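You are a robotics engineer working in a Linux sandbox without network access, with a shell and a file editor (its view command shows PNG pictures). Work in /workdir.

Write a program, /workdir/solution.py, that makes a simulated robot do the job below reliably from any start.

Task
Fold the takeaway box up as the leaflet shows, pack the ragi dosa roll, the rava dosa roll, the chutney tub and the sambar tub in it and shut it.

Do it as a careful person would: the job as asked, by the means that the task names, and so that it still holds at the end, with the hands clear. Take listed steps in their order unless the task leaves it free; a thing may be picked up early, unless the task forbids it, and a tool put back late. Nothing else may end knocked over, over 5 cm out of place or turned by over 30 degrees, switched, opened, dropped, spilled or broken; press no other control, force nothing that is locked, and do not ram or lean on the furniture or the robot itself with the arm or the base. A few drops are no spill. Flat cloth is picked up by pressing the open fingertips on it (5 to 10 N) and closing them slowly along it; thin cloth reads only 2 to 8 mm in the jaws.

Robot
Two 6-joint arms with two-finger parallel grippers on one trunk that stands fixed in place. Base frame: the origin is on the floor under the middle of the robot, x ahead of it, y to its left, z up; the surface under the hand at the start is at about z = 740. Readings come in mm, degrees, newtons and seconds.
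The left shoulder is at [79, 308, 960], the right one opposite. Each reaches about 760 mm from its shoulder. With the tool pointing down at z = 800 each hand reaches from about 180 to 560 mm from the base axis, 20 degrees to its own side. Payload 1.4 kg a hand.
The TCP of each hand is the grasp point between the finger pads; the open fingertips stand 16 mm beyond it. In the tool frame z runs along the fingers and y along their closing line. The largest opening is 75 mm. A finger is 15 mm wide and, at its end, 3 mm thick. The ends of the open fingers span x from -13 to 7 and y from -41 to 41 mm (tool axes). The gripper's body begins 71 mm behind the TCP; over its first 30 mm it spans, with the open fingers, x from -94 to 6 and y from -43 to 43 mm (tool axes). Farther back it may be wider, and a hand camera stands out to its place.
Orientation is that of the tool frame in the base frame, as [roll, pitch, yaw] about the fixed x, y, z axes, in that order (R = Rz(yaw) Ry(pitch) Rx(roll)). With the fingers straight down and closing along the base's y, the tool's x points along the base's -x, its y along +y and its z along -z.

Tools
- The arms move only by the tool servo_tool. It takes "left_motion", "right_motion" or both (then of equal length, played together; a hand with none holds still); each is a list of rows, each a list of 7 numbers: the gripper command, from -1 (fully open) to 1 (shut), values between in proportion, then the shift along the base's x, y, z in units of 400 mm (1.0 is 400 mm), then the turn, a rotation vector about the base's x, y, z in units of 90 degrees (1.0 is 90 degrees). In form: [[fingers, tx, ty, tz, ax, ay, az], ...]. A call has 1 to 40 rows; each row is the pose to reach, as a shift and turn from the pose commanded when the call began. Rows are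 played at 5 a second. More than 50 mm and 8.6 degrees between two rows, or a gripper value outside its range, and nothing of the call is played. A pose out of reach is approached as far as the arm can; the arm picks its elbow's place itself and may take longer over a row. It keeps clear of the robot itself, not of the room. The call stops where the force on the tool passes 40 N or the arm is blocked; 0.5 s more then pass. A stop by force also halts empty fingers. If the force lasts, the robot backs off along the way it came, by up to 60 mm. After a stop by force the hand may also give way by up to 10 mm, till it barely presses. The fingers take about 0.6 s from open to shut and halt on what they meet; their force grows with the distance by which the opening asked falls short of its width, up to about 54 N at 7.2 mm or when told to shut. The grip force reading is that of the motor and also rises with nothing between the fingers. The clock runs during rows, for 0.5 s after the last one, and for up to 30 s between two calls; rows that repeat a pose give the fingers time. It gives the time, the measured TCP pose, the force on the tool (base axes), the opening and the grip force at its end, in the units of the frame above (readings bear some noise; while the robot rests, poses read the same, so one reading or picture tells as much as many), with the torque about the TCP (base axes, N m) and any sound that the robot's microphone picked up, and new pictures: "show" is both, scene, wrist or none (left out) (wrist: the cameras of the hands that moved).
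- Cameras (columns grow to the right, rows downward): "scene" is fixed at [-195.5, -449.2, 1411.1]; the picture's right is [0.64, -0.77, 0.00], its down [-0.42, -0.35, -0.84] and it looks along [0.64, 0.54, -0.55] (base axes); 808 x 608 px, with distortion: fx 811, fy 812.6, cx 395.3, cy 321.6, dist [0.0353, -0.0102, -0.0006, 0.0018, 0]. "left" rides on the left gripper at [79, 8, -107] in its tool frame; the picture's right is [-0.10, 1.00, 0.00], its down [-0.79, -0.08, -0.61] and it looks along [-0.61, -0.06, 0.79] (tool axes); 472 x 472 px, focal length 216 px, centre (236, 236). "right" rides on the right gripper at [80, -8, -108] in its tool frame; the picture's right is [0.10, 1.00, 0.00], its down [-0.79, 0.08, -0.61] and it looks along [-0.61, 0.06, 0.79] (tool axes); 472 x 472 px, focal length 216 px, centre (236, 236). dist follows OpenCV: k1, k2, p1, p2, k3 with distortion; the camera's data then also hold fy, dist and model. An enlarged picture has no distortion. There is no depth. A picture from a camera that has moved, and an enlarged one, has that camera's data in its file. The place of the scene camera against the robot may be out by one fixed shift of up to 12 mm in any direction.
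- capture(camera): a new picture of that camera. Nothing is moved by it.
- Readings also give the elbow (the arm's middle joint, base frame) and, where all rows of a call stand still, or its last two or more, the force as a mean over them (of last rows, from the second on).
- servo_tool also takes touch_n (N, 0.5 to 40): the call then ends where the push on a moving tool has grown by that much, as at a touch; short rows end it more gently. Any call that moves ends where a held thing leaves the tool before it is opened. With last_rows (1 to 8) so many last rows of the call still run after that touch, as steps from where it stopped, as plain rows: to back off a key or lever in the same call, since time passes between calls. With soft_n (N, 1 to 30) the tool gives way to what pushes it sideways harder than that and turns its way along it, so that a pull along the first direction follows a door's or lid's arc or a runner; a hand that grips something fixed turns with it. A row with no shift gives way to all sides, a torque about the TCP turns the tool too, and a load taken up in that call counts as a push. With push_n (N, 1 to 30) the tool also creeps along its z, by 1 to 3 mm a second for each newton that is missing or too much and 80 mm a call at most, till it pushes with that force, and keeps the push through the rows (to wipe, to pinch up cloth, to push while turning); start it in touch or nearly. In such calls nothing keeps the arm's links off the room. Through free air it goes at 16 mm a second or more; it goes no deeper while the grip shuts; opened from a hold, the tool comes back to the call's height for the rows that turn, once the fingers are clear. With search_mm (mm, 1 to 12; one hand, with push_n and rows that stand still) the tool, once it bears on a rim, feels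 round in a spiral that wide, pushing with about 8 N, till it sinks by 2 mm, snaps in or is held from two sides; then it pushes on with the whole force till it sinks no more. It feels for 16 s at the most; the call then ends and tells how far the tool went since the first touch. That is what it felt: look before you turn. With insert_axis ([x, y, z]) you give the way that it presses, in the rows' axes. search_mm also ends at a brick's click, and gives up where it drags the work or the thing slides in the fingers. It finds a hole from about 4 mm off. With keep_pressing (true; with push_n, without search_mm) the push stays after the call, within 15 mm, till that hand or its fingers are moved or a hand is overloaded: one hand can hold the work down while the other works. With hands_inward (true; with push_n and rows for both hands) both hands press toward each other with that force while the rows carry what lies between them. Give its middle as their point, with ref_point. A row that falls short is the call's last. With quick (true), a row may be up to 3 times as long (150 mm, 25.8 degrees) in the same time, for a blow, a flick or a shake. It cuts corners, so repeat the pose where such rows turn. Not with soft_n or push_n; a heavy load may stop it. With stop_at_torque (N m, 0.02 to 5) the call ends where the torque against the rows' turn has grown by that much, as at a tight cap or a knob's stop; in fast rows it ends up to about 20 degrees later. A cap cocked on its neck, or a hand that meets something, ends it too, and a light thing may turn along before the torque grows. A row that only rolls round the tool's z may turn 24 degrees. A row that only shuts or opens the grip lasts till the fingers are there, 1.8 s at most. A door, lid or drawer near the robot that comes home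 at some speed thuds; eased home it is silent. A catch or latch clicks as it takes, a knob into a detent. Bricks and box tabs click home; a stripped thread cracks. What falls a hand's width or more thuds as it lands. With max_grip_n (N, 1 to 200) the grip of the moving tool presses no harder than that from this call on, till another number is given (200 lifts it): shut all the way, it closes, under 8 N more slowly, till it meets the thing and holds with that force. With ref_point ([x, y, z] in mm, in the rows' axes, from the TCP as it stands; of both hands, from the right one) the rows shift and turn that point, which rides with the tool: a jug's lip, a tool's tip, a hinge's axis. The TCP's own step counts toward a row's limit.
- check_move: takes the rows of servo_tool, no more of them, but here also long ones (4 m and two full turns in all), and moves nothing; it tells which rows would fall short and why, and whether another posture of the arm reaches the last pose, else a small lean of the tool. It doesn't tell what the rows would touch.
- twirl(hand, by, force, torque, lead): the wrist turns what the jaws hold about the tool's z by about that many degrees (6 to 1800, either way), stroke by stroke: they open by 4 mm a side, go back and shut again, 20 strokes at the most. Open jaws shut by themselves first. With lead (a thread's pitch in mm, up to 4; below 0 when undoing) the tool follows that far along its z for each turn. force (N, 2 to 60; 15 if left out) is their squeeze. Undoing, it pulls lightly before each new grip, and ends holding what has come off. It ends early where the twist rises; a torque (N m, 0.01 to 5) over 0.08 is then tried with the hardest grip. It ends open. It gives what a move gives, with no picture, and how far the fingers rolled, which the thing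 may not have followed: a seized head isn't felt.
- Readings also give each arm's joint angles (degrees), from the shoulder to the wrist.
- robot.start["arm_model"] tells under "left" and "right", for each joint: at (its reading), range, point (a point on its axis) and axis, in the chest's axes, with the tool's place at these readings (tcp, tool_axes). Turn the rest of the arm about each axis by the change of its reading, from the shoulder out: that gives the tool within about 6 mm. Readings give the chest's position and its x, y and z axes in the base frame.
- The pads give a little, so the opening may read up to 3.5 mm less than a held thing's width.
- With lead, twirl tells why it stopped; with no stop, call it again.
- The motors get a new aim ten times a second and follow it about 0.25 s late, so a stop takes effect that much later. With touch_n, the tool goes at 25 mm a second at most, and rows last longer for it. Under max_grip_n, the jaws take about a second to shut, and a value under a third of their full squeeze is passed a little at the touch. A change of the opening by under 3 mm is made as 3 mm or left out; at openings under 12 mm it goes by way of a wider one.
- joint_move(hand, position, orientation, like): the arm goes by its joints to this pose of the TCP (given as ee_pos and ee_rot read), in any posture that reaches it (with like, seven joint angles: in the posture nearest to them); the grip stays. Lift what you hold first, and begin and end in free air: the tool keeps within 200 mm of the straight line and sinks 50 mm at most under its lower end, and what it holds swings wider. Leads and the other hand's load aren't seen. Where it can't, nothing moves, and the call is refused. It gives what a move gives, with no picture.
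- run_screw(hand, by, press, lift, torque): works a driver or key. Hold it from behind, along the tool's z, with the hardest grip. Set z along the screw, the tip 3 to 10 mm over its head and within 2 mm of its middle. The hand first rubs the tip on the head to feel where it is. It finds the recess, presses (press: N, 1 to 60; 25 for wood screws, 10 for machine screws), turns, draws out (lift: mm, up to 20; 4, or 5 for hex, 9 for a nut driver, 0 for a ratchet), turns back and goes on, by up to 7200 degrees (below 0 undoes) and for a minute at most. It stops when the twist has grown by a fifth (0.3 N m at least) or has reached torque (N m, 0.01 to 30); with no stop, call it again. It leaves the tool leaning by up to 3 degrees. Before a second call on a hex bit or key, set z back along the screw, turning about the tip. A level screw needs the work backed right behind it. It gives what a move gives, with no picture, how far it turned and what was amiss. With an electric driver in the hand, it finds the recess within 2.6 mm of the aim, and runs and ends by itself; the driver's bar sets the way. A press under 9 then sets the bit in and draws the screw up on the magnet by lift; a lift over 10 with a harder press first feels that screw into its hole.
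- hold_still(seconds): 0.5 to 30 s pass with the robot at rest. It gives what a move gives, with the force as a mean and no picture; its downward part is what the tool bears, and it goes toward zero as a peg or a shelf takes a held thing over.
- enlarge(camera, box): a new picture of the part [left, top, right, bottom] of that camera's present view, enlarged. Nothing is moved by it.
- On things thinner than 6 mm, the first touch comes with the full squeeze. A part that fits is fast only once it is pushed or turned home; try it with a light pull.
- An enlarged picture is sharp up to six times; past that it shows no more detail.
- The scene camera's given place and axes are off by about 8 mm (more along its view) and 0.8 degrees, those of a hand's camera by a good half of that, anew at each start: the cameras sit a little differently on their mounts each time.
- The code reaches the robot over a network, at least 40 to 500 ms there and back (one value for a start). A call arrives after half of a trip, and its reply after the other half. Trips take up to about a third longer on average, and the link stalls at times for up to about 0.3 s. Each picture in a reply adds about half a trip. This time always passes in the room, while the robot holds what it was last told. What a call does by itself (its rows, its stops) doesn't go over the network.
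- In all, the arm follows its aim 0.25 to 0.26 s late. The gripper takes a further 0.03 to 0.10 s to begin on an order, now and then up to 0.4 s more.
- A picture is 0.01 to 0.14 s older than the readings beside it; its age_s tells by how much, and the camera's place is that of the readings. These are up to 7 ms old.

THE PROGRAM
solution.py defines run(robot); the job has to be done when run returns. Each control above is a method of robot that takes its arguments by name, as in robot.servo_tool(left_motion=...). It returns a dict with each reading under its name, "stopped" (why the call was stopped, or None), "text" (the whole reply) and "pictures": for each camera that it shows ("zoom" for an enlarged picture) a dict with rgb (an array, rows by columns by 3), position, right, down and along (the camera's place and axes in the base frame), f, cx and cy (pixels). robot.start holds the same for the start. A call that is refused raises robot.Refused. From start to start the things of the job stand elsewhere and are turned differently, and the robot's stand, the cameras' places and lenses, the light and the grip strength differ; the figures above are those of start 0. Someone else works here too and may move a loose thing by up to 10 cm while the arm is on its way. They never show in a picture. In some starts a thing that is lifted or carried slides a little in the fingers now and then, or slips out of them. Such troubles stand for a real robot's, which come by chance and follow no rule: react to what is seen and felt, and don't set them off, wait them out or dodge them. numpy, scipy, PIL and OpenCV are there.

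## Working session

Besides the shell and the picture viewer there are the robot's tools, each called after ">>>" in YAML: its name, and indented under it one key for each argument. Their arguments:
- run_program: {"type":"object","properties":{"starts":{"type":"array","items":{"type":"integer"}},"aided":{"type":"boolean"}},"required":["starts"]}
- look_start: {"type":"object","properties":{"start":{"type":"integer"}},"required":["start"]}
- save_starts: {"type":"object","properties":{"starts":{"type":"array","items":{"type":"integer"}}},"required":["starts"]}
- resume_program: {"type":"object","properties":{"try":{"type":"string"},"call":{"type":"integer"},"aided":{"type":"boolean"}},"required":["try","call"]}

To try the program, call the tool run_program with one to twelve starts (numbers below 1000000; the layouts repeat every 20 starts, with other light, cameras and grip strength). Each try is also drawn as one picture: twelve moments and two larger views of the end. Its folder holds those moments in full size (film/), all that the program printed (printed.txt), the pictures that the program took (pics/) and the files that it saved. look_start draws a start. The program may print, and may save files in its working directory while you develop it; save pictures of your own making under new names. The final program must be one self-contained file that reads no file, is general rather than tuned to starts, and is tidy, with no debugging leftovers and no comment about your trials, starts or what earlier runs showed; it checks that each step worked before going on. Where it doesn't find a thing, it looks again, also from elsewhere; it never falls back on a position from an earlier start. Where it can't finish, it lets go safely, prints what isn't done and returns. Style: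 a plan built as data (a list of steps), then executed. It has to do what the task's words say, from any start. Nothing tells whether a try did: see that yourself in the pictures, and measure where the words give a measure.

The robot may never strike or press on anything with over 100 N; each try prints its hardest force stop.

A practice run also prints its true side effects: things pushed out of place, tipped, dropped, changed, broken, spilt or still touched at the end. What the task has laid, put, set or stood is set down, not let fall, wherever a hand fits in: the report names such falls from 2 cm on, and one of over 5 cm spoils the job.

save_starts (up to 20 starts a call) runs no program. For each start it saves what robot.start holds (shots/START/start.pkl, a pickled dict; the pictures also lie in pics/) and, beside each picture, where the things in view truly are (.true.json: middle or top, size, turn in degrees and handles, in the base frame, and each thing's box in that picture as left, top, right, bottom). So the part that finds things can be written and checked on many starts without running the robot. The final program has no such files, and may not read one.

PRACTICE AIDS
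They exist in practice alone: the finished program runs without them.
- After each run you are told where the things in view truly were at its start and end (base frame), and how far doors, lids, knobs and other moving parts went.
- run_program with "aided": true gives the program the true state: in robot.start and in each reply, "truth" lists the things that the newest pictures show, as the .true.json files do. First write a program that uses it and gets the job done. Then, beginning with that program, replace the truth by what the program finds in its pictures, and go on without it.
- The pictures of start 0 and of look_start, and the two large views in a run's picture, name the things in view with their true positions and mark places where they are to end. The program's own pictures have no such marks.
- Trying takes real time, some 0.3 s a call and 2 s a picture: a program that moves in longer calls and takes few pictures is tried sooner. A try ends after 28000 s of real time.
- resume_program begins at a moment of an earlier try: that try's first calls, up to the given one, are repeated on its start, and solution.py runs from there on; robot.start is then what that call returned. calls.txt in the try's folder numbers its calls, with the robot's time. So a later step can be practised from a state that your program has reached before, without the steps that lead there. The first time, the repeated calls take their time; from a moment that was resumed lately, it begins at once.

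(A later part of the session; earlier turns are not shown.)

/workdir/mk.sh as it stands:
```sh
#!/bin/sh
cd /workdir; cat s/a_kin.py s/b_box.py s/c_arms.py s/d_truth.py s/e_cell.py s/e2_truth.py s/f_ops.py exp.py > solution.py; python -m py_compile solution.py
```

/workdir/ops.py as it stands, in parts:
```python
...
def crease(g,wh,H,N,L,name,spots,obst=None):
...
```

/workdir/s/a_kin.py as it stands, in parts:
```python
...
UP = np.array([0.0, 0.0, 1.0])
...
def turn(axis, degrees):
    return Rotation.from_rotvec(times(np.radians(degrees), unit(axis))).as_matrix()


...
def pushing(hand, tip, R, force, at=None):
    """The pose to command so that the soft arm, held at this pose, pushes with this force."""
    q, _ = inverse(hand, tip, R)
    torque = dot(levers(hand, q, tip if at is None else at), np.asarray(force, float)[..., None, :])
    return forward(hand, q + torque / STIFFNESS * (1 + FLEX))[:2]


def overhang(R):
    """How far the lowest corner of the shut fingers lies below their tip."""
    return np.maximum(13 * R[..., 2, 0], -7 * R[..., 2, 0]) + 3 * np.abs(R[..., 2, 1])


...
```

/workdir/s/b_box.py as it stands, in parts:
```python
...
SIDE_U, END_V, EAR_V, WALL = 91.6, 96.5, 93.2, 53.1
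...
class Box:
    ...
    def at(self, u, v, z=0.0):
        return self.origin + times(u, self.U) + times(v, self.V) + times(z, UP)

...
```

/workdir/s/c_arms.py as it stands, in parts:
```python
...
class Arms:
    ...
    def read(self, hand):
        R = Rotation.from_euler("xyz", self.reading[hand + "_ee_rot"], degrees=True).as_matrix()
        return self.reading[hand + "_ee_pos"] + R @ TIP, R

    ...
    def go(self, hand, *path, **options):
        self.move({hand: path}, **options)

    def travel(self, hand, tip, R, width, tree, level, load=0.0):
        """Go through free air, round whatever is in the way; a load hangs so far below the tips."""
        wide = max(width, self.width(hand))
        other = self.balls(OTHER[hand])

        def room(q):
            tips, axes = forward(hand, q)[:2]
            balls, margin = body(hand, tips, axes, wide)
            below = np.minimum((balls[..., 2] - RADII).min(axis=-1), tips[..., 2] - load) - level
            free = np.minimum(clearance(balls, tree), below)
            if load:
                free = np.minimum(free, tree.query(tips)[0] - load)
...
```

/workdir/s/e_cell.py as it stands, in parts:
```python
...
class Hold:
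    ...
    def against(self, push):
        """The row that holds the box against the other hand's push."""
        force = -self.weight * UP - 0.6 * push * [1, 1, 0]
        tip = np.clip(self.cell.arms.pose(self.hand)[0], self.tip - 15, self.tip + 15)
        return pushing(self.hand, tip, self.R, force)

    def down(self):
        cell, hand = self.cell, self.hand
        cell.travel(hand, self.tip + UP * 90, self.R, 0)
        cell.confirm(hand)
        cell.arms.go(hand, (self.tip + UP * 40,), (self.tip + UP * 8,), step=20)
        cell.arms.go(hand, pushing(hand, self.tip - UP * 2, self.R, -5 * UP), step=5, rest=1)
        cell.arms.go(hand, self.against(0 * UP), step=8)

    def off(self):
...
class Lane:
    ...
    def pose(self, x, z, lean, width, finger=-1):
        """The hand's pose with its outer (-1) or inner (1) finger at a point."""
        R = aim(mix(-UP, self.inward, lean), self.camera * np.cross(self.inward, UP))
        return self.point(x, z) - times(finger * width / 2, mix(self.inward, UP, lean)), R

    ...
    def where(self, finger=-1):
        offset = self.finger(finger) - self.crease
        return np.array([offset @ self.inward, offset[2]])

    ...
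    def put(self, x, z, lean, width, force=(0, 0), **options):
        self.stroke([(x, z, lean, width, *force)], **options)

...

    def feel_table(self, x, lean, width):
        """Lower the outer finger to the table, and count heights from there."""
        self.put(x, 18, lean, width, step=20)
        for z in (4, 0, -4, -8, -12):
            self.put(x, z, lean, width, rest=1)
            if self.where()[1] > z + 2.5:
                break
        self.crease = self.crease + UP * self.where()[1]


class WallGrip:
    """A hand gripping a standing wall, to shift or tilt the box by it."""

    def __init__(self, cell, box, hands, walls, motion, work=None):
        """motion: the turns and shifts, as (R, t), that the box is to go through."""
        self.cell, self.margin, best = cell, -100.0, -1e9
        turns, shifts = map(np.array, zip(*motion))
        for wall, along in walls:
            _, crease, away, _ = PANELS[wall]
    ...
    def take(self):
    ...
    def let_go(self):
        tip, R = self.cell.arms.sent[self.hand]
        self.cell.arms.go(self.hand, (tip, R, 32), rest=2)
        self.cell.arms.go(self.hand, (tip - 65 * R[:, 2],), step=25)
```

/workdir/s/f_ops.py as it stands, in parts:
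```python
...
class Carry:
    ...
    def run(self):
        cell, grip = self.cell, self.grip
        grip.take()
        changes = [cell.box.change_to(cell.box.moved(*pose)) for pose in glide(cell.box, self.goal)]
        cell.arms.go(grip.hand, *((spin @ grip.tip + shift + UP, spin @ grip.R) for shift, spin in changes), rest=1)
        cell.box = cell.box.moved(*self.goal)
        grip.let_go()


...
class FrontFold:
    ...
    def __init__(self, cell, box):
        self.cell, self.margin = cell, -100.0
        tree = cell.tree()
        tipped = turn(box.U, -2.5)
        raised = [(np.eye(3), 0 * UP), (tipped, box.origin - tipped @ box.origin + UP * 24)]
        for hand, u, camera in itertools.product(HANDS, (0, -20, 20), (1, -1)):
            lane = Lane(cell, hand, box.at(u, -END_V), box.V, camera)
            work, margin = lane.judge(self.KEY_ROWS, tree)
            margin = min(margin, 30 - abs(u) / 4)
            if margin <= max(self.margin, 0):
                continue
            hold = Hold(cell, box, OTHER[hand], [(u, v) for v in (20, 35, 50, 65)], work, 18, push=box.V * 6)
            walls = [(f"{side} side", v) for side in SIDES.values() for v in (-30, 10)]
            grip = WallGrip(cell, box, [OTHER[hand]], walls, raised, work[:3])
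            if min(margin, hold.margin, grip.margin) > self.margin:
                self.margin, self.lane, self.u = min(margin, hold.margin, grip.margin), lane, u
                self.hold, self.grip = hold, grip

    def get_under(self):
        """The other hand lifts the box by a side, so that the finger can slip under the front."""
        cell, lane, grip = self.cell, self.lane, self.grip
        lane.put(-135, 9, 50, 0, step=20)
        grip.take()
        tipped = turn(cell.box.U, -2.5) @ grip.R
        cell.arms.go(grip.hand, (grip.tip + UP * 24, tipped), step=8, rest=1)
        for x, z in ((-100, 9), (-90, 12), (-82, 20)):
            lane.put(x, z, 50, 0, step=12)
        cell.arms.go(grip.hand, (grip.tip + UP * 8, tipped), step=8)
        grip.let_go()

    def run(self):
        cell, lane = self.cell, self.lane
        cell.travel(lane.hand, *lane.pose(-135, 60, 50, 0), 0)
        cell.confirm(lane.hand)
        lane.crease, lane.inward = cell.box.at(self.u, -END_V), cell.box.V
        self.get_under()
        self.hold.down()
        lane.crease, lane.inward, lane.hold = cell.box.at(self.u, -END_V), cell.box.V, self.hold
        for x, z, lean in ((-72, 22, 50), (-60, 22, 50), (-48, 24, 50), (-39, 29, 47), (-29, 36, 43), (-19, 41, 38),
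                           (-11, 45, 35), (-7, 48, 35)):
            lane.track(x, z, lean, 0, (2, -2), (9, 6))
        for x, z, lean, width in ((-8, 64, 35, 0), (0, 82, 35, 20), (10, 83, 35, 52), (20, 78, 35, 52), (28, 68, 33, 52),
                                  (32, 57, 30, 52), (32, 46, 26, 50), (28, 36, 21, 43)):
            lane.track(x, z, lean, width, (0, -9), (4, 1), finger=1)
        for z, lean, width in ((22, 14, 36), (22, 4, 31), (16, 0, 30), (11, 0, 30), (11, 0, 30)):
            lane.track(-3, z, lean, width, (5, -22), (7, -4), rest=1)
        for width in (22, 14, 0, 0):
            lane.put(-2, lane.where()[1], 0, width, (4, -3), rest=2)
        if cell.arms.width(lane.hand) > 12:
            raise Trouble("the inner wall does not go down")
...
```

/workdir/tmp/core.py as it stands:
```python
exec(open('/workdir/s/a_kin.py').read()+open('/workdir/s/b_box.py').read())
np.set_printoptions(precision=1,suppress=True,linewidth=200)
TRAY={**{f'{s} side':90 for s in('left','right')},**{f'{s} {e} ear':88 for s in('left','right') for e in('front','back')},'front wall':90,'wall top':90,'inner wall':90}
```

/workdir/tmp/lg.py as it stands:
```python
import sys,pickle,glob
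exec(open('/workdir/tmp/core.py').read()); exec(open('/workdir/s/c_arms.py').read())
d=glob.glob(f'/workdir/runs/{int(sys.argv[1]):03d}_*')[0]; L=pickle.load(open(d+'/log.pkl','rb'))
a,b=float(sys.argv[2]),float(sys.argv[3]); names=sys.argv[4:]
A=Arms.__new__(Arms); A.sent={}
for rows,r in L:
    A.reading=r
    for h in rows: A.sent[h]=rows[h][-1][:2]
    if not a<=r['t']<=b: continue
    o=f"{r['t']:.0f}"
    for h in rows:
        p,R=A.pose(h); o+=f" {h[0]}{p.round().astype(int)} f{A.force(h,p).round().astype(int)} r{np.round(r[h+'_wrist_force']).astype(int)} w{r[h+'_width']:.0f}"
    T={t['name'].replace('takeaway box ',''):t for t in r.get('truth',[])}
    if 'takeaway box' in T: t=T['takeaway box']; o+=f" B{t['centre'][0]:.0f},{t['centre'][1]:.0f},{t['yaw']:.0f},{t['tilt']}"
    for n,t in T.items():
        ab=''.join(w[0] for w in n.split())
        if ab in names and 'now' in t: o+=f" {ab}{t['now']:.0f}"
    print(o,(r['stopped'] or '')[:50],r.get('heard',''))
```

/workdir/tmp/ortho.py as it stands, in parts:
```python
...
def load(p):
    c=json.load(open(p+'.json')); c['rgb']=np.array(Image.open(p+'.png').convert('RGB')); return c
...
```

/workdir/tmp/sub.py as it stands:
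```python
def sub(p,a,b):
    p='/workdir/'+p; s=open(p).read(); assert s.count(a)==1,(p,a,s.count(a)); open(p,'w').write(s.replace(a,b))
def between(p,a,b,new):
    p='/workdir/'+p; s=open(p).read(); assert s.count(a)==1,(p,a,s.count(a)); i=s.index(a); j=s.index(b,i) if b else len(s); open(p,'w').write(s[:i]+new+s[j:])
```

View /workdir/runs/055_start5/film.png

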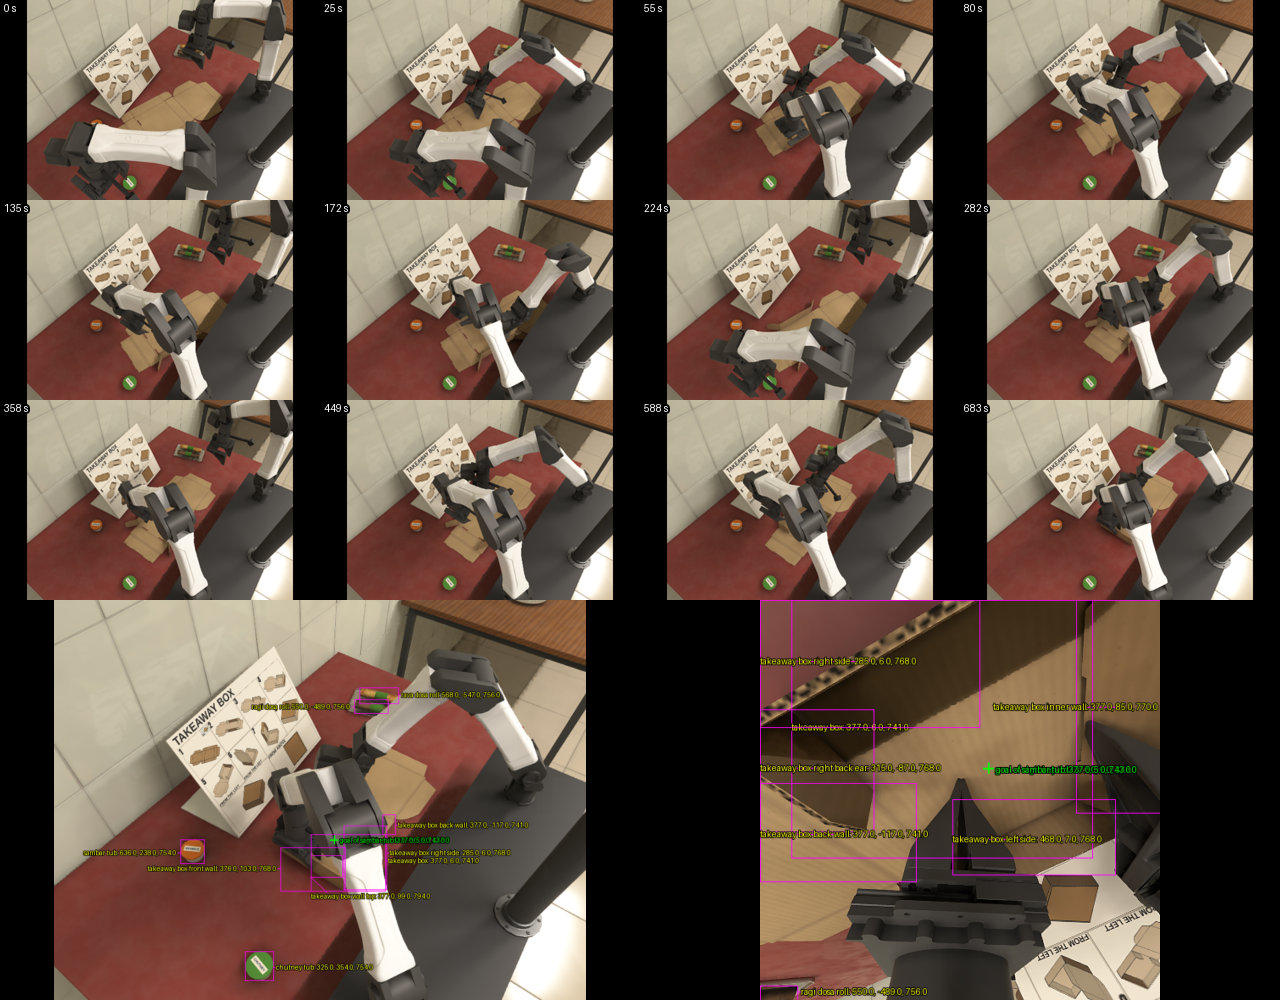

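```bash
cd /workdir && python - <<'E'
import pickle,numpy as np
L=pickle.load(open('runs/055_start5/log.pkl','rb'))
for rows,r in L:
    if 623<r['t']<648:
        T={t['name'].replace('takeaway box ',''):t for t in r.get('truth',[])}
        print(round(r['t']),[(n,np.round(T[n]['centre']).tolist(),T[n].get('tilt')) for n in ('takeaway box','inner wall','left side','right side','lid') if n in T])
print(T['takeaway box'])
for rows,r in L:
    if r['stopped']: print(r['t'],r['stopped'])
E
```

```text
624 [('takeaway box', [382.0, 27.0, 741.0], 0), ('inner wall', [376.0, 210.0, 742.0], None), ('left side', [474.0, 30.0, 768.0], None), ('right side', [290.0, 25.0, 768.0], None)]
626 [('takeaway box', [382.0, 28.0, 758.0], 4), ('inner wall', [376.0, 210.0, 764.0], None), ('left side', [475.0, 30.0, 779.0], None), ('right side', [290.0, 24.0, 790.0], None)]
628 [('takeaway box', [381.0, 24.0, 758.0], 4), ('inner wall', [377.0, 206.0, 764.0], None), ('left side', [474.0, 25.0, 778.0], None), ('right side', [290.0, 21.0, 790.0], None)]
629 [('takeaway box', [379.0, 16.0, 758.0], 4), ('inner wall', [378.0, 198.0, 765.0], None), ('left side', [473.0, 17.0, 777.0], None), ('right side', [288.0, 14.0, 791.0], None)]
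630 [('takeaway box', [377.0, 10.0, 757.0], 5), ('inner wall', [378.0, 191.0, 768.0], None), ('left side', [471.0, 10.0, 776.0], None), ('right side', [286.0, 10.0, 792.0], None)]
632 [('takeaway box', [378.0, 11.0, 750.0], 1), ('inner wall', [378.0, 192.0, 766.0], None), ('left side', [471.0, 12.0, 775.0], None), ('right side', [287.0, 11.0, 778.0], None)]
633 [('takeaway box', [378.0, 7.0, 749.0], 4), ('inner wall', [377.0, 189.0, 767.0], None), ('left side', [469.0, 6.0, 776.0], None), ('right side', [286.0, 5.0, 776.0], None)]
635 [('takeaway box', [377.0, 7.0, 749.0], 4), ('inner wall', [377.0, 188.0, 767.0], None), ('left side', [469.0, 6.0, 776.0], None), ('right side', [286.0, 5.0, 776.0], None)]
640 [('takeaway box', [377.0, 6.0, 749.0], 4), ('inner wall', [376.0, 187.0, 767.0], None), ('left side', [469.0, 4.0, 776.0], None), ('right side', [286.0, 3.0, 776.0], None)]
642 [('takeaway box', [377.0, 5.0, 748.0], 3), ('inner wall', [376.0, 187.0, 766.0], None), ('left side', [469.0, 4.0, 775.0], None), ('right side', [286.0, 3.0, 775.0], None)]
644 [('takeaway box', [377.0, 5.0, 741.0], 0), ('inner wall', [376.0, 186.0, 760.0], None), ('left side', [469.0, 6.0, 768.0], None), ('right side', [286.0, 5.0, 768.0], None)]
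646 [('takeaway box', [377.0, 5.0, 741.0], 0), ('inner wall', [376.0, 186.0, 760.0], None), ('left side', [469.0, 6.0, 768.0], None), ('right side', [286.0, 5.0, 768.0], None)]
647 [('takeaway box', [377.0, 5.0, 741.0], 0), ('inner wall', [377.0, 178.0, 768.0], None), ('left side', [469.0, 5.0, 768.0], None), ('right side', [286.0, 4.0, 768.0], None)]
{'name': 'takeaway box', 'centre': [377.0, 5.0, 741.0], 'size': [183.0, 193.0, 3.0], 'yaw': -180.0, 'tilt': 0, 'foot_top_z': [740.0, 743.0]}
682.3 stopped in row 2 (right hand): the force on the tool passed its limit at 40 N (the readings are from after the stop); the commanded pose is now the measured one
```

```bash
cd /workdir && tail -22 runs/055_start5/calls.txt | cut -c1-330; grep -h -i "left the tool" runs/0*/printed.txt runs/0*/calls.txt | cut -c1-400 | sort | uniq -c | sort -rn | head -5
```

```text
292 649.8 s servo_tool
293 651.2 s servo_tool
294 652.6 s servo_tool
295 654.0 s servo_tool
296 655.3 s servo_tool
297 656.5 s servo_tool
298 657.8 s servo_tool
299 659.2 s servo_tool
300 660.5 s servo_tool
301 661.8 s servo_tool
302 663.1 s servo_tool
303 664.6 s servo_tool
304 666.0 s servo_tool
305 667.4 s servo_tool
306 669.9 s servo_tool
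307 671.5 s servo_tool
308 673.2 s servo_tool
309 675.7 s servo_tool
310 677.8 s servo_tool
311 679.5 s servo_tool
312 681.0 s servo_tool
313 682.3 s servo_tool
      1   !!  600 stopped in row 3 (right hand): the held thing left the tool; the commanded pose 
      1   !!  508 stopped in row 3 (left hand): the held thing left the tool; the commanded pose i
      1   !!  503 stopped in row 3 (left hand): the held thing left the tool; the commanded pose i
      1   !!  501 stopped in row 2 (left hand): the held thing left the tool; the commanded pose i
      1   !!  377 stopped in row 2 (left hand): the held thing left the tool; the commanded pose i
```

```bash
cd /workdir && python - <<'E'
import sys; sys.path.insert(0,'tmp')
from sub import *
sub('s/e_cell.py',"""        force = -self.weight * UP - 0.6 * push * [1, 1, 0]
        tip = np.clip(self.cell.arms.pose(self.hand)[0], self.tip - 15, self.tip + 15)
        return pushing(self.hand, tip, self.R, force)
""","""        return pushing(self.hand, self.tip, self.R, -self.weight * UP - 0.6 * push * [1, 1, 0])
""")
sub('s/e_cell.py',"""        cell.arms.go(hand, pushing(hand, self.tip - UP * 2, self.R, -5 * UP), step=5, rest=1)
        cell.arms.go(hand, self.against(0 * UP), step=8)
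""","""        cell.arms.go(hand, pushing(hand, self.tip - UP * 2, self.R, -7 * UP), step=5, rest=1)
        self.tip = cell.arms.pose(hand)[0]
        cell.arms.go(hand, self.against(0 * UP), step=8)
""")
sub('s/c_arms.py',"""        wide = max(width, self.width(hand))
""","""        if not load:
            self.sent[hand] = self.read(hand)
        wide = max(width, self.width(hand))
""")
between('s/f_ops.py',"        lane.put(-135, 9, 50, 0, step=20)","        grip.let_go()","""        lane.feel_table(-135, 50, 0)
        lane.put(-135, 4, 50, 0)
        grip.take()
        lane.crease[:2], lane.inward = cell.box.at(self.u, -END_V)[:2], cell.box.V
        tipped = turn(cell.box.U, -2.5) @ grip.R
        cell.arms.go(grip.hand, (grip.tip + UP * 38, tipped), step=10, rest=1)
        lane.put(-97, 4, 50, 0, step=15)
        cell.arms.go(grip.hand, (grip.tip + UP * 9, tipped), step=8)
""")
sub('s/f_ops.py',"""        lane.crease, lane.inward, lane.hold = cell.box.at(self.u, -END_V), cell.box.V, self.hold
        for x, z, lean in ((-72, 22, 50), (-60, 22, 50),""","""        lane.crease[:2], lane.inward, lane.hold = cell.box.at(self.u, -END_V)[:2], cell.box.V, self.hold
        for x, z, lean in ((-92, 17, 50), (-84, 24, 50), (-72, 24, 50), (-60, 24, 50),""")
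sub('s/f_ops.py',"""        for x, z, lean, width in ((-8, 64, 35, 0),""","""        lane.hold = None
        for x, z, lean, width in ((-8, 64, 35, 0),""")
sub('s/f_ops.py',"raised = [(np.eye(3), 0 * UP), (tipped, box.origin - tipped @ box.origin + UP * 24)]","raised = [(np.eye(3), 0 * UP), (tipped, box.origin - tipped @ box.origin + UP * 38)]")
between('s/e_cell.py',"    def feel_table","class WallGrip",'''    def feel_table(self, x, lean, width):
        """Lower the outer finger to the table, and count heights from there."""
        below = overhang(self.pose(x, 0, lean, width)[1]) * (width == 0)
        self.put(x, below + 18, lean, width, step=20)
        for z in below + np.array([4, 0, -4, -8, -12]):
            self.put(x, z, lean, width, rest=1)
            if self.where()[1] > z + 2.5:
                break
        self.crease = self.crease + UP * (self.where()[1] - below)


''')
sub('s/f_ops.py',"lane.put(-135, 4, 50, 0)","lane.put(-135, 7, 50, 0)")
sub('s/f_ops.py',"lane.put(-97, 4, 50, 0, step=15)","lane.put(-97, 7, 50, 0, step=15)")
E
./mk.sh
```

```text
(no output)
```

>>> resume_program:
  try: "054_start5"
  call: 263
  aided: true

```text
start 5: the program ran to its end; ended at 889 s after 145 calls; force stops 0; side effects: dosa box is still touched; dosa box left side is still touched; picture: runs/056_start5/film.png
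truly, at the start (base frame, mm): takeaway box middle [407.0, 28.0, 741.0], turned 161.0 degrees; ragi dosa roll middle [550.0, -489.0, 756.0], turned -71.0 degrees; takeaway box inside top [406.0, 26.0, 743.0], turned 161.0 degrees; rava dosa roll middle [568.0, -547.0, 756.0], turned -74.0 degrees; chutney tub middle [325.0, 354.0, 754.0], turned 168.0 degrees; sambar tub middle [636.0, 238.0, 754.0], turned 30.0 degrees; takeaway box lid middle [328.0, -200.0, 741.0], turned to 0.0 degrees (shut 90.0, open 0.0); takeaway box lid flap middle [290.0, -308.0, 741.0], turned to 0.0 degrees (shut 90.0, open 0.0); takeaway box left lid wing middle [428.0, -239.0, 741.0], turned to 0.0 degrees (shut 90.0, open 0.0); takeaway box right lid wing middle [224.0, -168.0, 741.0], turned to 0.0 degrees (shut 90.0, open 0.0); takeaway box back wall middle [366.0, -89.0, 741.0], turned to -0.0 degrees (shut 90.0, open 0.0); takeaway box left back ear middle [478.0, -127.0, 742.0], turned to 0.0 degrees (shut 90.0, open 0.0); takeaway box right back ear middle [255.0, -50.0, 742.0], turned to 0.0 degrees (shut 90.0, open 0.0); takeaway box right front ear middle [335.0, 182.0, 741.0], turned to 0.0 degrees (shut 90.0, open 0.0); takeaway box left side middle [518.0, -11.0, 741.0], turned to -0.0 degrees (shut 90.0, open 0.0); takeaway box right side middle [295.0, 66.0, 741.0], turned to -0.0 degrees (shut 90.0, open 0.0)
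truly, at the end (base frame, mm): takeaway box middle [385.0, 4.0, 741.0], turned -111.0 degrees; ragi dosa roll middle [550.0, -489.0, 756.0], turned -71.0 degrees; takeaway box inside top [387.0, 3.0, 743.0], turned -111.0 degrees; rava dosa roll middle [568.0, -547.0, 756.0], turned -74.0 degrees; chutney tub middle [325.0, 354.0, 754.0], turned 168.0 degrees; sambar tub middle [636.0, 238.0, 754.0], turned 30.0 degrees; takeaway box left side middle [423.0, 103.0, 764.0], turned to 56.2 degrees (shut 90.0, open 0.0); takeaway box left front ear middle [328.0, 113.0, 780.0], turned to 91.8 degrees (shut 90.0, open 0.0); takeaway box front wall middle [278.0, 44.0, 761.0], turned to 47.9 degrees (shut 90.0, open 0.0); takeaway box inner wall middle [283.0, 43.0, 801.0], turned to 54.3 degrees (shut 90.0, open 0.0); takeaway box right lid wing middle [507.0, -157.0, 840.0], turned to -0.4 degrees (shut 90.0, open 0.0); takeaway box wall top middle [262.0, 51.0, 784.0], turned to 47.0 degrees (shut 90.0, open 0.0); takeaway box left back ear middle [502.0, 47.0, 780.0], turned to 88.7 degrees (shut 90.0, open 0.0); takeaway box right front ear middle [276.0, -21.0, 768.0], turned to 89.0 degrees (shut 90.0, open 0.0); takeaway box lid flap middle [567.0, -65.0, 947.0], turned to 1.2 degrees (shut 90.0, open 0.0); takeaway box right side middle [353.0, -82.0, 768.0], turned to 90.0 degrees (shut 90.0, open 0.0)
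truly, parts that move: takeaway box lid turns from 90 (shut) to 0 (open) degrees: 0 at the start, -1.6 to 130 on the way, 69.7 at the end; takeaway box lid flap turns from 90 (shut) to 0 (open) degrees: 0 at the start, 0 to 3.1 on the way, 1.2 at the end; takeaway box left lid wing turns from 90 (shut) to 0 (open) degrees: 0 at the start, -3.6 to 0.1 on the way, -1.3 at the end; takeaway box right lid wing turns from 90 (shut) to 0 (open) degrees: 0 at the start, -3.7 to 0 on the way, -0.4 at the end; takeaway box back wall turns from 90 (shut) to 0 (open) degrees: -0 at the start, -0.6 to 5.8 on the way, 5.1 at the end; takeaway box left back ear turns from 90 (shut) to 0 (open) degrees: 0 at the start, 0 to 90 on the way, 88.7 at the end; takeaway box right back ear turns from 90 (shut) to 0 (open) degrees: 0 at the start, 0 to 90.6 on the way, 90.1 at the end; takeaway box right front ear turns from 90 (shut) to 0 (open) degrees: 0 at the start, 0 to 90.1 on the way, 89 at the end
t=610 [376.  24.] -180 rs=90 rfe=90 rbe=91 ls=89 lfe=88 lbe=89
arrange FrontFold [ 376.   24. -180.] 32 None
     |-137,21 F3,-2:0/-0/-0 |-137,7 F3,-2:0/-0/-0 |-138,3 F3,-2:0/-0/-0 |-137,-1 F3,-3:0/-0/-0 |-136,-1 F5,-5:0/-0/-0 |-136,6 F-0,1:0/-0/-0 |-100,6 F3,-1:0/-0/-0 |-96,14 F5,-1:9/6/5 |-87,21 F6,-0:13/10/9 |-74,25 F9,-3:7/26/17 |-59,26 F8,-3:21/21/12 |-48,25 F8,-2:28/18/10 |-37,30 F6,-1:41/12/7 |-29,36 F5,-1:51/10/6 |-19,41 F5,-0:64/10/6 |-11,44 F4,1:75/10/6 |-7,47 F3,3:80/10/6 |-9,63 F2,2:80/9/6 |-0,82 F2,1:86/10/6 |11,86 F4,-2:90/14/8 |20,81 F6,-5:90/26/15 |29,71 F5,-7:90/51/17 |33,57 F3,-7:90/79/16 |35,47 F1,-6:90/96/16 |34,40 F-1,-7:90/98/28 |4,24 F3,-6:90/98/36 |4,21 F3,-4:90/98/52 |4,17 F3,-6:90/98/55 |4,12 F3,-7:90/98/58 |4,10 F3,-6:90/97/59 |4,9 F2,-1:89/82/83 |6,9 F2,-2:90/70/107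 |4,8 F1,-1:90/71/110 |4,8 F1,-2:90/71/109 |-4,13 F0,-0:90/70/108 |-4,73 F-0,2:90/70/108 |7,73 F-0,2:90/70/108 |8,61 F1,-11:90/70/108 |8,61 F-0,-5:90/70/108 |8,61 F-0,-12:90/70/108 |8,60 F-0,-19:90/70/108 |7,59 F0,-22:90/70/108 |8,61 F0,-2:90/70/108 |8,99 F-0,2:90/70/108
sounds []
t=724 [381.  24.] -178 fw=90 wt=70 iw=108 rs=90 rfe=90 rbe=90 ls=90 lfe=90 lbe=88
arrange BackFold [ 381.   24. -178.] 30 [390. 100. 180.]
t=753 [390. 100.] 180 fw=90 wt=70 iw=108 rs=90 rfe=90 rbe=90 ls=90 lfe=90 lbe=88
arrange BackFold [390. 100. 180.] 34 None
     |-306,24 F1,-0:?/0 |-251,22 F-0,1:?/-1 |-238,48 F2,0:?/3 |-199,72 F4,-2:?/25 |-168,118 F2,-1:?/32 |-129,150 F1,1:?/39 |-93,170 F2,1:?/51 |-54,180 F1,1:?/65 |-13,187 F1,-0:?/80 |25,182 F2,-1:?/95 |60,169 F3,-1:?/107 |80,162 F2,-1:?/114 |92,152 F2,-1:?/120 |89,144 F1,-1:?/124 |92,129 F1,-1:?/129 |100,123 F3,-7:?/130 |111,123 F5,-16:?/130 |-150,200 F-0,0:?/72
t=809 [390. 139.] -179 fw=52 wt=55 iw=63 bw=6 l=72 rs=90 rfe=89 rbe=90 ls=90 lfe=88 lbe=89
arrange GripFold [ 390.  139. -179.] 16 [380.   0. 250.]
t=867 [385.   4.] -111 fw=51 wt=55 iw=63 bw=5 l=70 rs=90 rfe=89 rbe=90 ls=90 lfe=88 lbe=89
arrange GripFold [ 385.    4. -111.] 15 None
TROUBLE the right lid wing is not in the jaws
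end
```

```bash
cd /workdir && python tmp/lg.py 56 753 800 fw wt iw bw l | cut -c1-150
```

```text
756 l[388 193 833] f[ 0  0 -1] r[-2  0  0] w44 B390,100,180,0 wt70 iw108 fw90 bw-0  
758 l[390 192 770] f[ 0  0 -4] r[ 2 -1  1] w44 B390,100,180,0 wt70 iw108 fw90 bw-0  
760 l[390 193 769] f[ 0  0 -2] r[-1  0  1] w8 B390,102,180,0 wt70 iw110 fw90 bw-0  
763 r[ 392 -303  799] f[0 0 0] r[-4  3  2] w0 B390,102,180,0 wt70 iw110 fw90 l0  
764 r[ 391 -302  764] f[0 1 0] r[0 0 3] w0 B390,102,180,0 wt70 iw110 fw90 l0  
766 l[389 199 769] f[ 0 -1 -2] r[3 0 2] w8 B389,104,179,9 wt70 iw110 fw90 l-2  
767 r[ 391 -247  762] f[0 0 1] r[ 0 -1 -2] w0 B389,104,179,9 wt70 iw110 fw90 l-1  
769 r[ 391 -234  788] f[0 2 0] r[ 3 -4 -1] w0 B389,105,179,9 wt70 iw110 fw90 l3  
770 l[390 194 768] f[ 0  0 -8] r[1 2 8] w8 B389,103,179,0 wt70 iw110 fw90 l9  
772 r[ 392 -195  812] f[ 0  4 -2] r[-4 -2  2] w0 B389,110,180,0 wt72 iw109 fw90 l25  
773 r[ 393 -164  858] f[-1  2 -1] r[ 6 -5 -1] w0 B389,110,180,0 wt72 iw109 fw90 l32  
775 r[ 390 -125  890] f[0 1 1] r[-5  0  0] w0 B389,110,180,0 wt72 iw109 fw90 l39  
776 r[389 -89 910] f[0 2 1] r[ 7 -2 -2] w0 B389,110,180,0 wt72 iw109 fw90 l51  
778 r[389 -50 920] f[0 1 1] r[-2 -1 -2] w0 B389,110,180,0 wt72 iw109 fw90 l65  
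779 r[390  -9 927] f[0 1 0] r[-7 -3 -1] w0 B389,110,180,0 wt72 iw109 fw90 l80  
780 r[389  29 922] f[ 0  2 -1] r[-5 -3  0] w0 B389,110,180,0 wt72 iw109 fw90 l95  
782 r[389  63 909] f[ 0  3 -1] r[-7 -5  0] w0 B389,109,180,0 wt71 iw109 fw90 l107  
783 r[389  83 902] f[ 0  2 -1] r[-5 -4  0] w0 B389,109,180,0 wt71 iw109 fw90 l114  
784 r[390  95 892] f[ 0  2 -1] r[-5 -4  0] w0 B389,109,180,0 wt71 iw109 fw90 l120  
785 r[390  92 884] f[ 0  1 -1] r[2 0 2] w0 B389,109,180,0 wt71 iw109 fw90 l124  
786 l[389 197 769] f[ 0 -1 -3] r[0 1 1] w8 B389,106,179,0 wt71 iw109 fw90 l124  
788 l[390 194 769] f[ 0  0 -2] r[1 0 1] w44 B389,107,180,0 wt66 iw77 fw86 l124  
790 l[390 264 809] f[0 0 0] r[ 5 -1 -2] w44 B389,111,180,0 wt55 iw63 fw52 l124  
791 r[390  95 869] f[ 0  1 -1] r[-5 -4  0] w0 B389,111,180,0 wt55 iw63 fw52 l129  
793 r[390 104 863] f[ 0  3 -7] r[ 0 -4 10] w0 B389,117,180,0 wt55 iw63 fw52 l130  
794 r[391 114 863] f[  0   5 -16] r[-2 -7 20] w0 B389,127,-180,0 wt55 iw63 fw52 l130  
797 r[ 393 -146  940] f[-1  0  0] r[2 0 0] w0 B390,139,-179,0 iw63 wt55 fw52 l72  
800 l[ 384  139 1023] f[0 0 0] r[-5  1 -3] w75 B390,139,-179,0 l72 iw63 bw6 wt55  
```

```bash
cd /workdir && python tmp/lg.py 54 735 790 bw l lbe rbe | cut -c1-130; grep -n "def back3" -A28 ops.py | head -60
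```

```text
737 l[366 210 768] f[ 0  0 -2] r[0 0 2] w44 B391,118,180,0 rbe90 lbe88 bw-0  
739 l[366 212 767] f[ 0  0 -1] r[-1  0  1] w9 B391,120,180,0 rbe90 lbe88 bw-0  
742 r[ 365 -284  801] f[ 0  1 -1] r[0 1 2] w0 B391,120,180,0 l0 rbe90  
743 r[ 365 -283  765] f[0 0 0] r[-2  2  1] w0 B391,120,180,0 l0 rbe90  
745 l[366 218 767] f[ 0 -1 -1] r[4 0 2] w9 B391,122,180,9 l-2 rbe90  
747 r[ 366 -229  763] f[0 0 1] r[ 4 -2 -2] w0 B391,122,180,9 l-2  
748 r[ 366 -216  788] f[0 1 0] r[ 2 -4 -2] w0 B391,122,180,9 l2  
750 l[366 212 767] f[ 0  0 -7] r[-2  2  8] w9 B391,120,180,1 l9  
751 r[ 367 -175  813] f[ 0  2 -1] r[ 5 -4 -4] w0 B391,121,-180,1 l15  
752 r[ 367 -146  856] f[0 1 0] r[ 4 -2 -3] w0 B391,121,-180,1 l16  
754 r[ 367 -107  892] f[ 0  2 -1] r[-3 -1 -2] w0 B391,121,-180,0 l18  
755 r[366 -71 911] f[0 2 0] r[ 0 -2 -2] w0 B391,121,-180,0 l18  
757 r[366 -33 922] f[0 2 0] r[-3 -2  0] w0 B391,121,-180,0 l18  
758 r[367   8 927] f[ 0  2 -1] r[-4 -3  0] w0 B391,121,-180,0 l17  
760 r[364  46 922] f[ 0  1 -1] r[-3 -2  0] w0 B391,121,-180,0 l16  
761 r[365  81 908] f[ 0  2 -1] r[-5 -5  0] w0 B391,121,-180,0 l26  
762 l[366 212 768] f[ 0  0 -1] r[-2  2  1] w9 B391,122,180,0 l26  
764 l[366 213 767] f[0 0 1] r[2 0 0] w33 B391,132,179,0 l22  
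765 l[366 212 831] f[0 0 1] r[ 0  1 -4] w33 B399,232,175,0 l12 rbe90 bw62  
767 l[291 402 900] f[ 0 -1  1] r[5 2 1] w33 B398,234,176,0 l12 bw61 rbe90 lbe89  
768 r[367 108 896] f[ 0  0 -1] r[-6 -5  0] w0 B398,241,177,0 l14 bw66 rbe90 lbe89  
770 r[368 128 877] f[ 0  1 -1] r[-7 -6  0] w0 B398,248,179,0 l15 bw69 rbe90 lbe89  
771 r[367 142 854] f[ 0  1 -1] r[-5 -5  1] w0 B398,253,-179,0 l16 bw72 rbe90 lbe89  
773 r[367 152 830] f[ 0  0 -1] r[-8 -9  0] w0 B398,256,-178,0 l17 bw76 rbe90 lbe89  
774 r[369 158 811] f[ 0  0 -1] r[-6 -8  0] w0 B398,260,-176,0 rbe90 bw80 l17 lbe89  
776 r[366 151 830] f[0 0 0] r[ 8  7 -1] w0 B400,265,-173,0 l15 rbe90 bw75 lbe89  
777 r[366 143 854] f[0 0 1] r[4 4 0] w0 B401,266,-173,0 l14 rbe90 bw71 lbe89  
778 r[367 127 878] f[0 1 0] r[ 6  6 -1] w0 B400,267,-173,0 l14 rbe90 bw65 lbe89  
780 r[368 109 898] f[0 0 1] r[ 0  1 -1] w0 B400,267,-173,0 l13 rbe90 bw61  
781 r[367  80 904] f[ 0 -1  1] r[5 3 0] w0 B400,267,-173,0 l12 rbe90 bw54  
782 r[368  45 918] f[-1  0  0] r[1 2 0] w0 B400,267,-174,0 l10 bw48  
784 r[367   6 924] f[0 0 0] r[4 2 0] w0 B400,267,-174,0 l10  
785 r[366 -33 922] f[ 0  1 -1] r[-2 -1  0] w0 B400,267,-174,0 l8  
786 r[ 366 -109  939] f[0 0 0] r[ 0  1 -1] w0 B400,267,-174,0 l8  
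789 l[ 384  158 1022] f[0 0 1] r[-6  0 -3] w75 B400,267,-174,0 l8 rbe90 bw36 lbe89  
418:def back3(g,wh):
419-    U,V,W=frame(g); hh=other(wh); p,R=gripfront(g,hh,1); H=W(0,-98,0)
420-    f=Fold2(g,wh,W(0,96.5),-V,('lid',),((-300,5,55,0,0),(-160,160,55,0,2),(0,225,55,0,3),(90,170,45,0,3)))
421-    g.go('',quiet=True,**{wh:joints(g,wh,f.P(-305,60),f.R(55),1)}); f.put(-305,12,w=0,l=55,step=15,say=False)
422-    g.go('',quiet=True,hold=1,**{hh:[turn(p,R,H,U,8)]})
423-    f.put(-250,14,w=0,l=55,step=15,say=False); f.put(-235,45,w=0,l=55,step=15,say=False)
424-    g.go('',quiet=True,hold=1,**{hh:[(p,R),pressing(hh,p,R,-8*UP)]})
425-    for a in (20,35,50,62,74,86,98,110,120): r=215-a*.35; f.put(-r*cs(a)[0]-2,r*cs(a)[1],(2,0),w=0,l=55 if a<90 else 45,step=25); f.out+=' '+lidang(g)
426-    f.say()
427-    for a in (100,80,60,45): f.put(-190*cs(a)[0]-2,190*cs(a)[1],w=0,l=55,step=25,say=False)
428-    f.put(-230,140,w=0,l=55,step=25,say=False); g.shot(hh); print('rest',lidang(g),g.angles())
429-def flap(g,wh,goal=150,low=15):
430-    U,V,W=frame(g); H,e,n=lidpose(g); H1=W(0,96.5,1.5); P=H+e*183.2; el=np.degrees(np.arctan2(e[2],e@V)); d=lambda t:V*cs(t)[0]+UP*cs(t)[1]
431-    rho=np.linalg.norm(P-H1); pa=np.degrees(np.arctan2((P-H1)[2],(P-H1)@V))
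432-    c=max((1,-1),key=lambda c:balls(wh,P,aim(-UP,c*U),3)[2])
433-    def at(E,f):
434-        k=(E-low)/(el-low); return H1+d(low+(pa-low)*k)*(235+(rho-235)*k)+d(E+f)*16,aim(-d(E+f),c*U),1
435-    ways=[at(el+(low-el)*min(1,f/goal*1.3),f) for f in range(0,goal+1,10)]; print([round(balls(wh,p,R,3)[2]) for p,R,_ in ways[::2]]); p0,R0,_=ways[0]
436-    g.go('',quiet=True,**{wh:[(p0+e*75-n*60,),(p0+e*75,R0,grip(60)),(p0,R0)]}); g.go('',quiet=True,hold=3,**{wh:[ways[0]]}); out=f"w{g.r[wh+'_width']:.0f}"
437-    for i in range(0,len(ways),3):
438-        g.go('',quiet=True,step=15,**{wh:ways[i:i+3]}); out+=f" {g.T['lid flap']['now']:.0f}({lidang(g)} w{g.r[wh+'_width']:.0f})"
439-    back=[at(low+(el-8-low)*k,goal-(goal-92)*min(1,1.4*k)) for k in (.2,.4,.6,.8,1)]
440-    g.go('',quiet=True,step=15,**{wh:back}); p,R,_=back[-1]
441-    g.go('',quiet=True,step=12,hold=2,**{wh:[(p,R,grip(35)),(p-R[:,2]*5,),(p-R[:,2]*55,),(p-R[:,2]*55+UP*60,)]}); g.go('',quiet=True,**{wh:joints(g,wh,HOME[wh][0]+UP*100,HOME[wh][1])}); print(out,'rest',g.angles(),lidang(g))
442-def gripside(g,h,s,c,v=-30):
443-    U,V,W=frame(g); p=W(s*91.6,v,25); R=aim(-UP,c*V)
444-    g.go('',quiet=True,**{h:joints(g,h,p+UP*60,R,grip(40))+[(p,)]}); g.go('',quiet=True,hold=3,**{h:[(p,R,1)]})
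445-def wings(g,goal=100,r=22,dep=120,psi=55):
446-    U,V,W=frame(g); H,e,n=lidpose(g); ways={}
```

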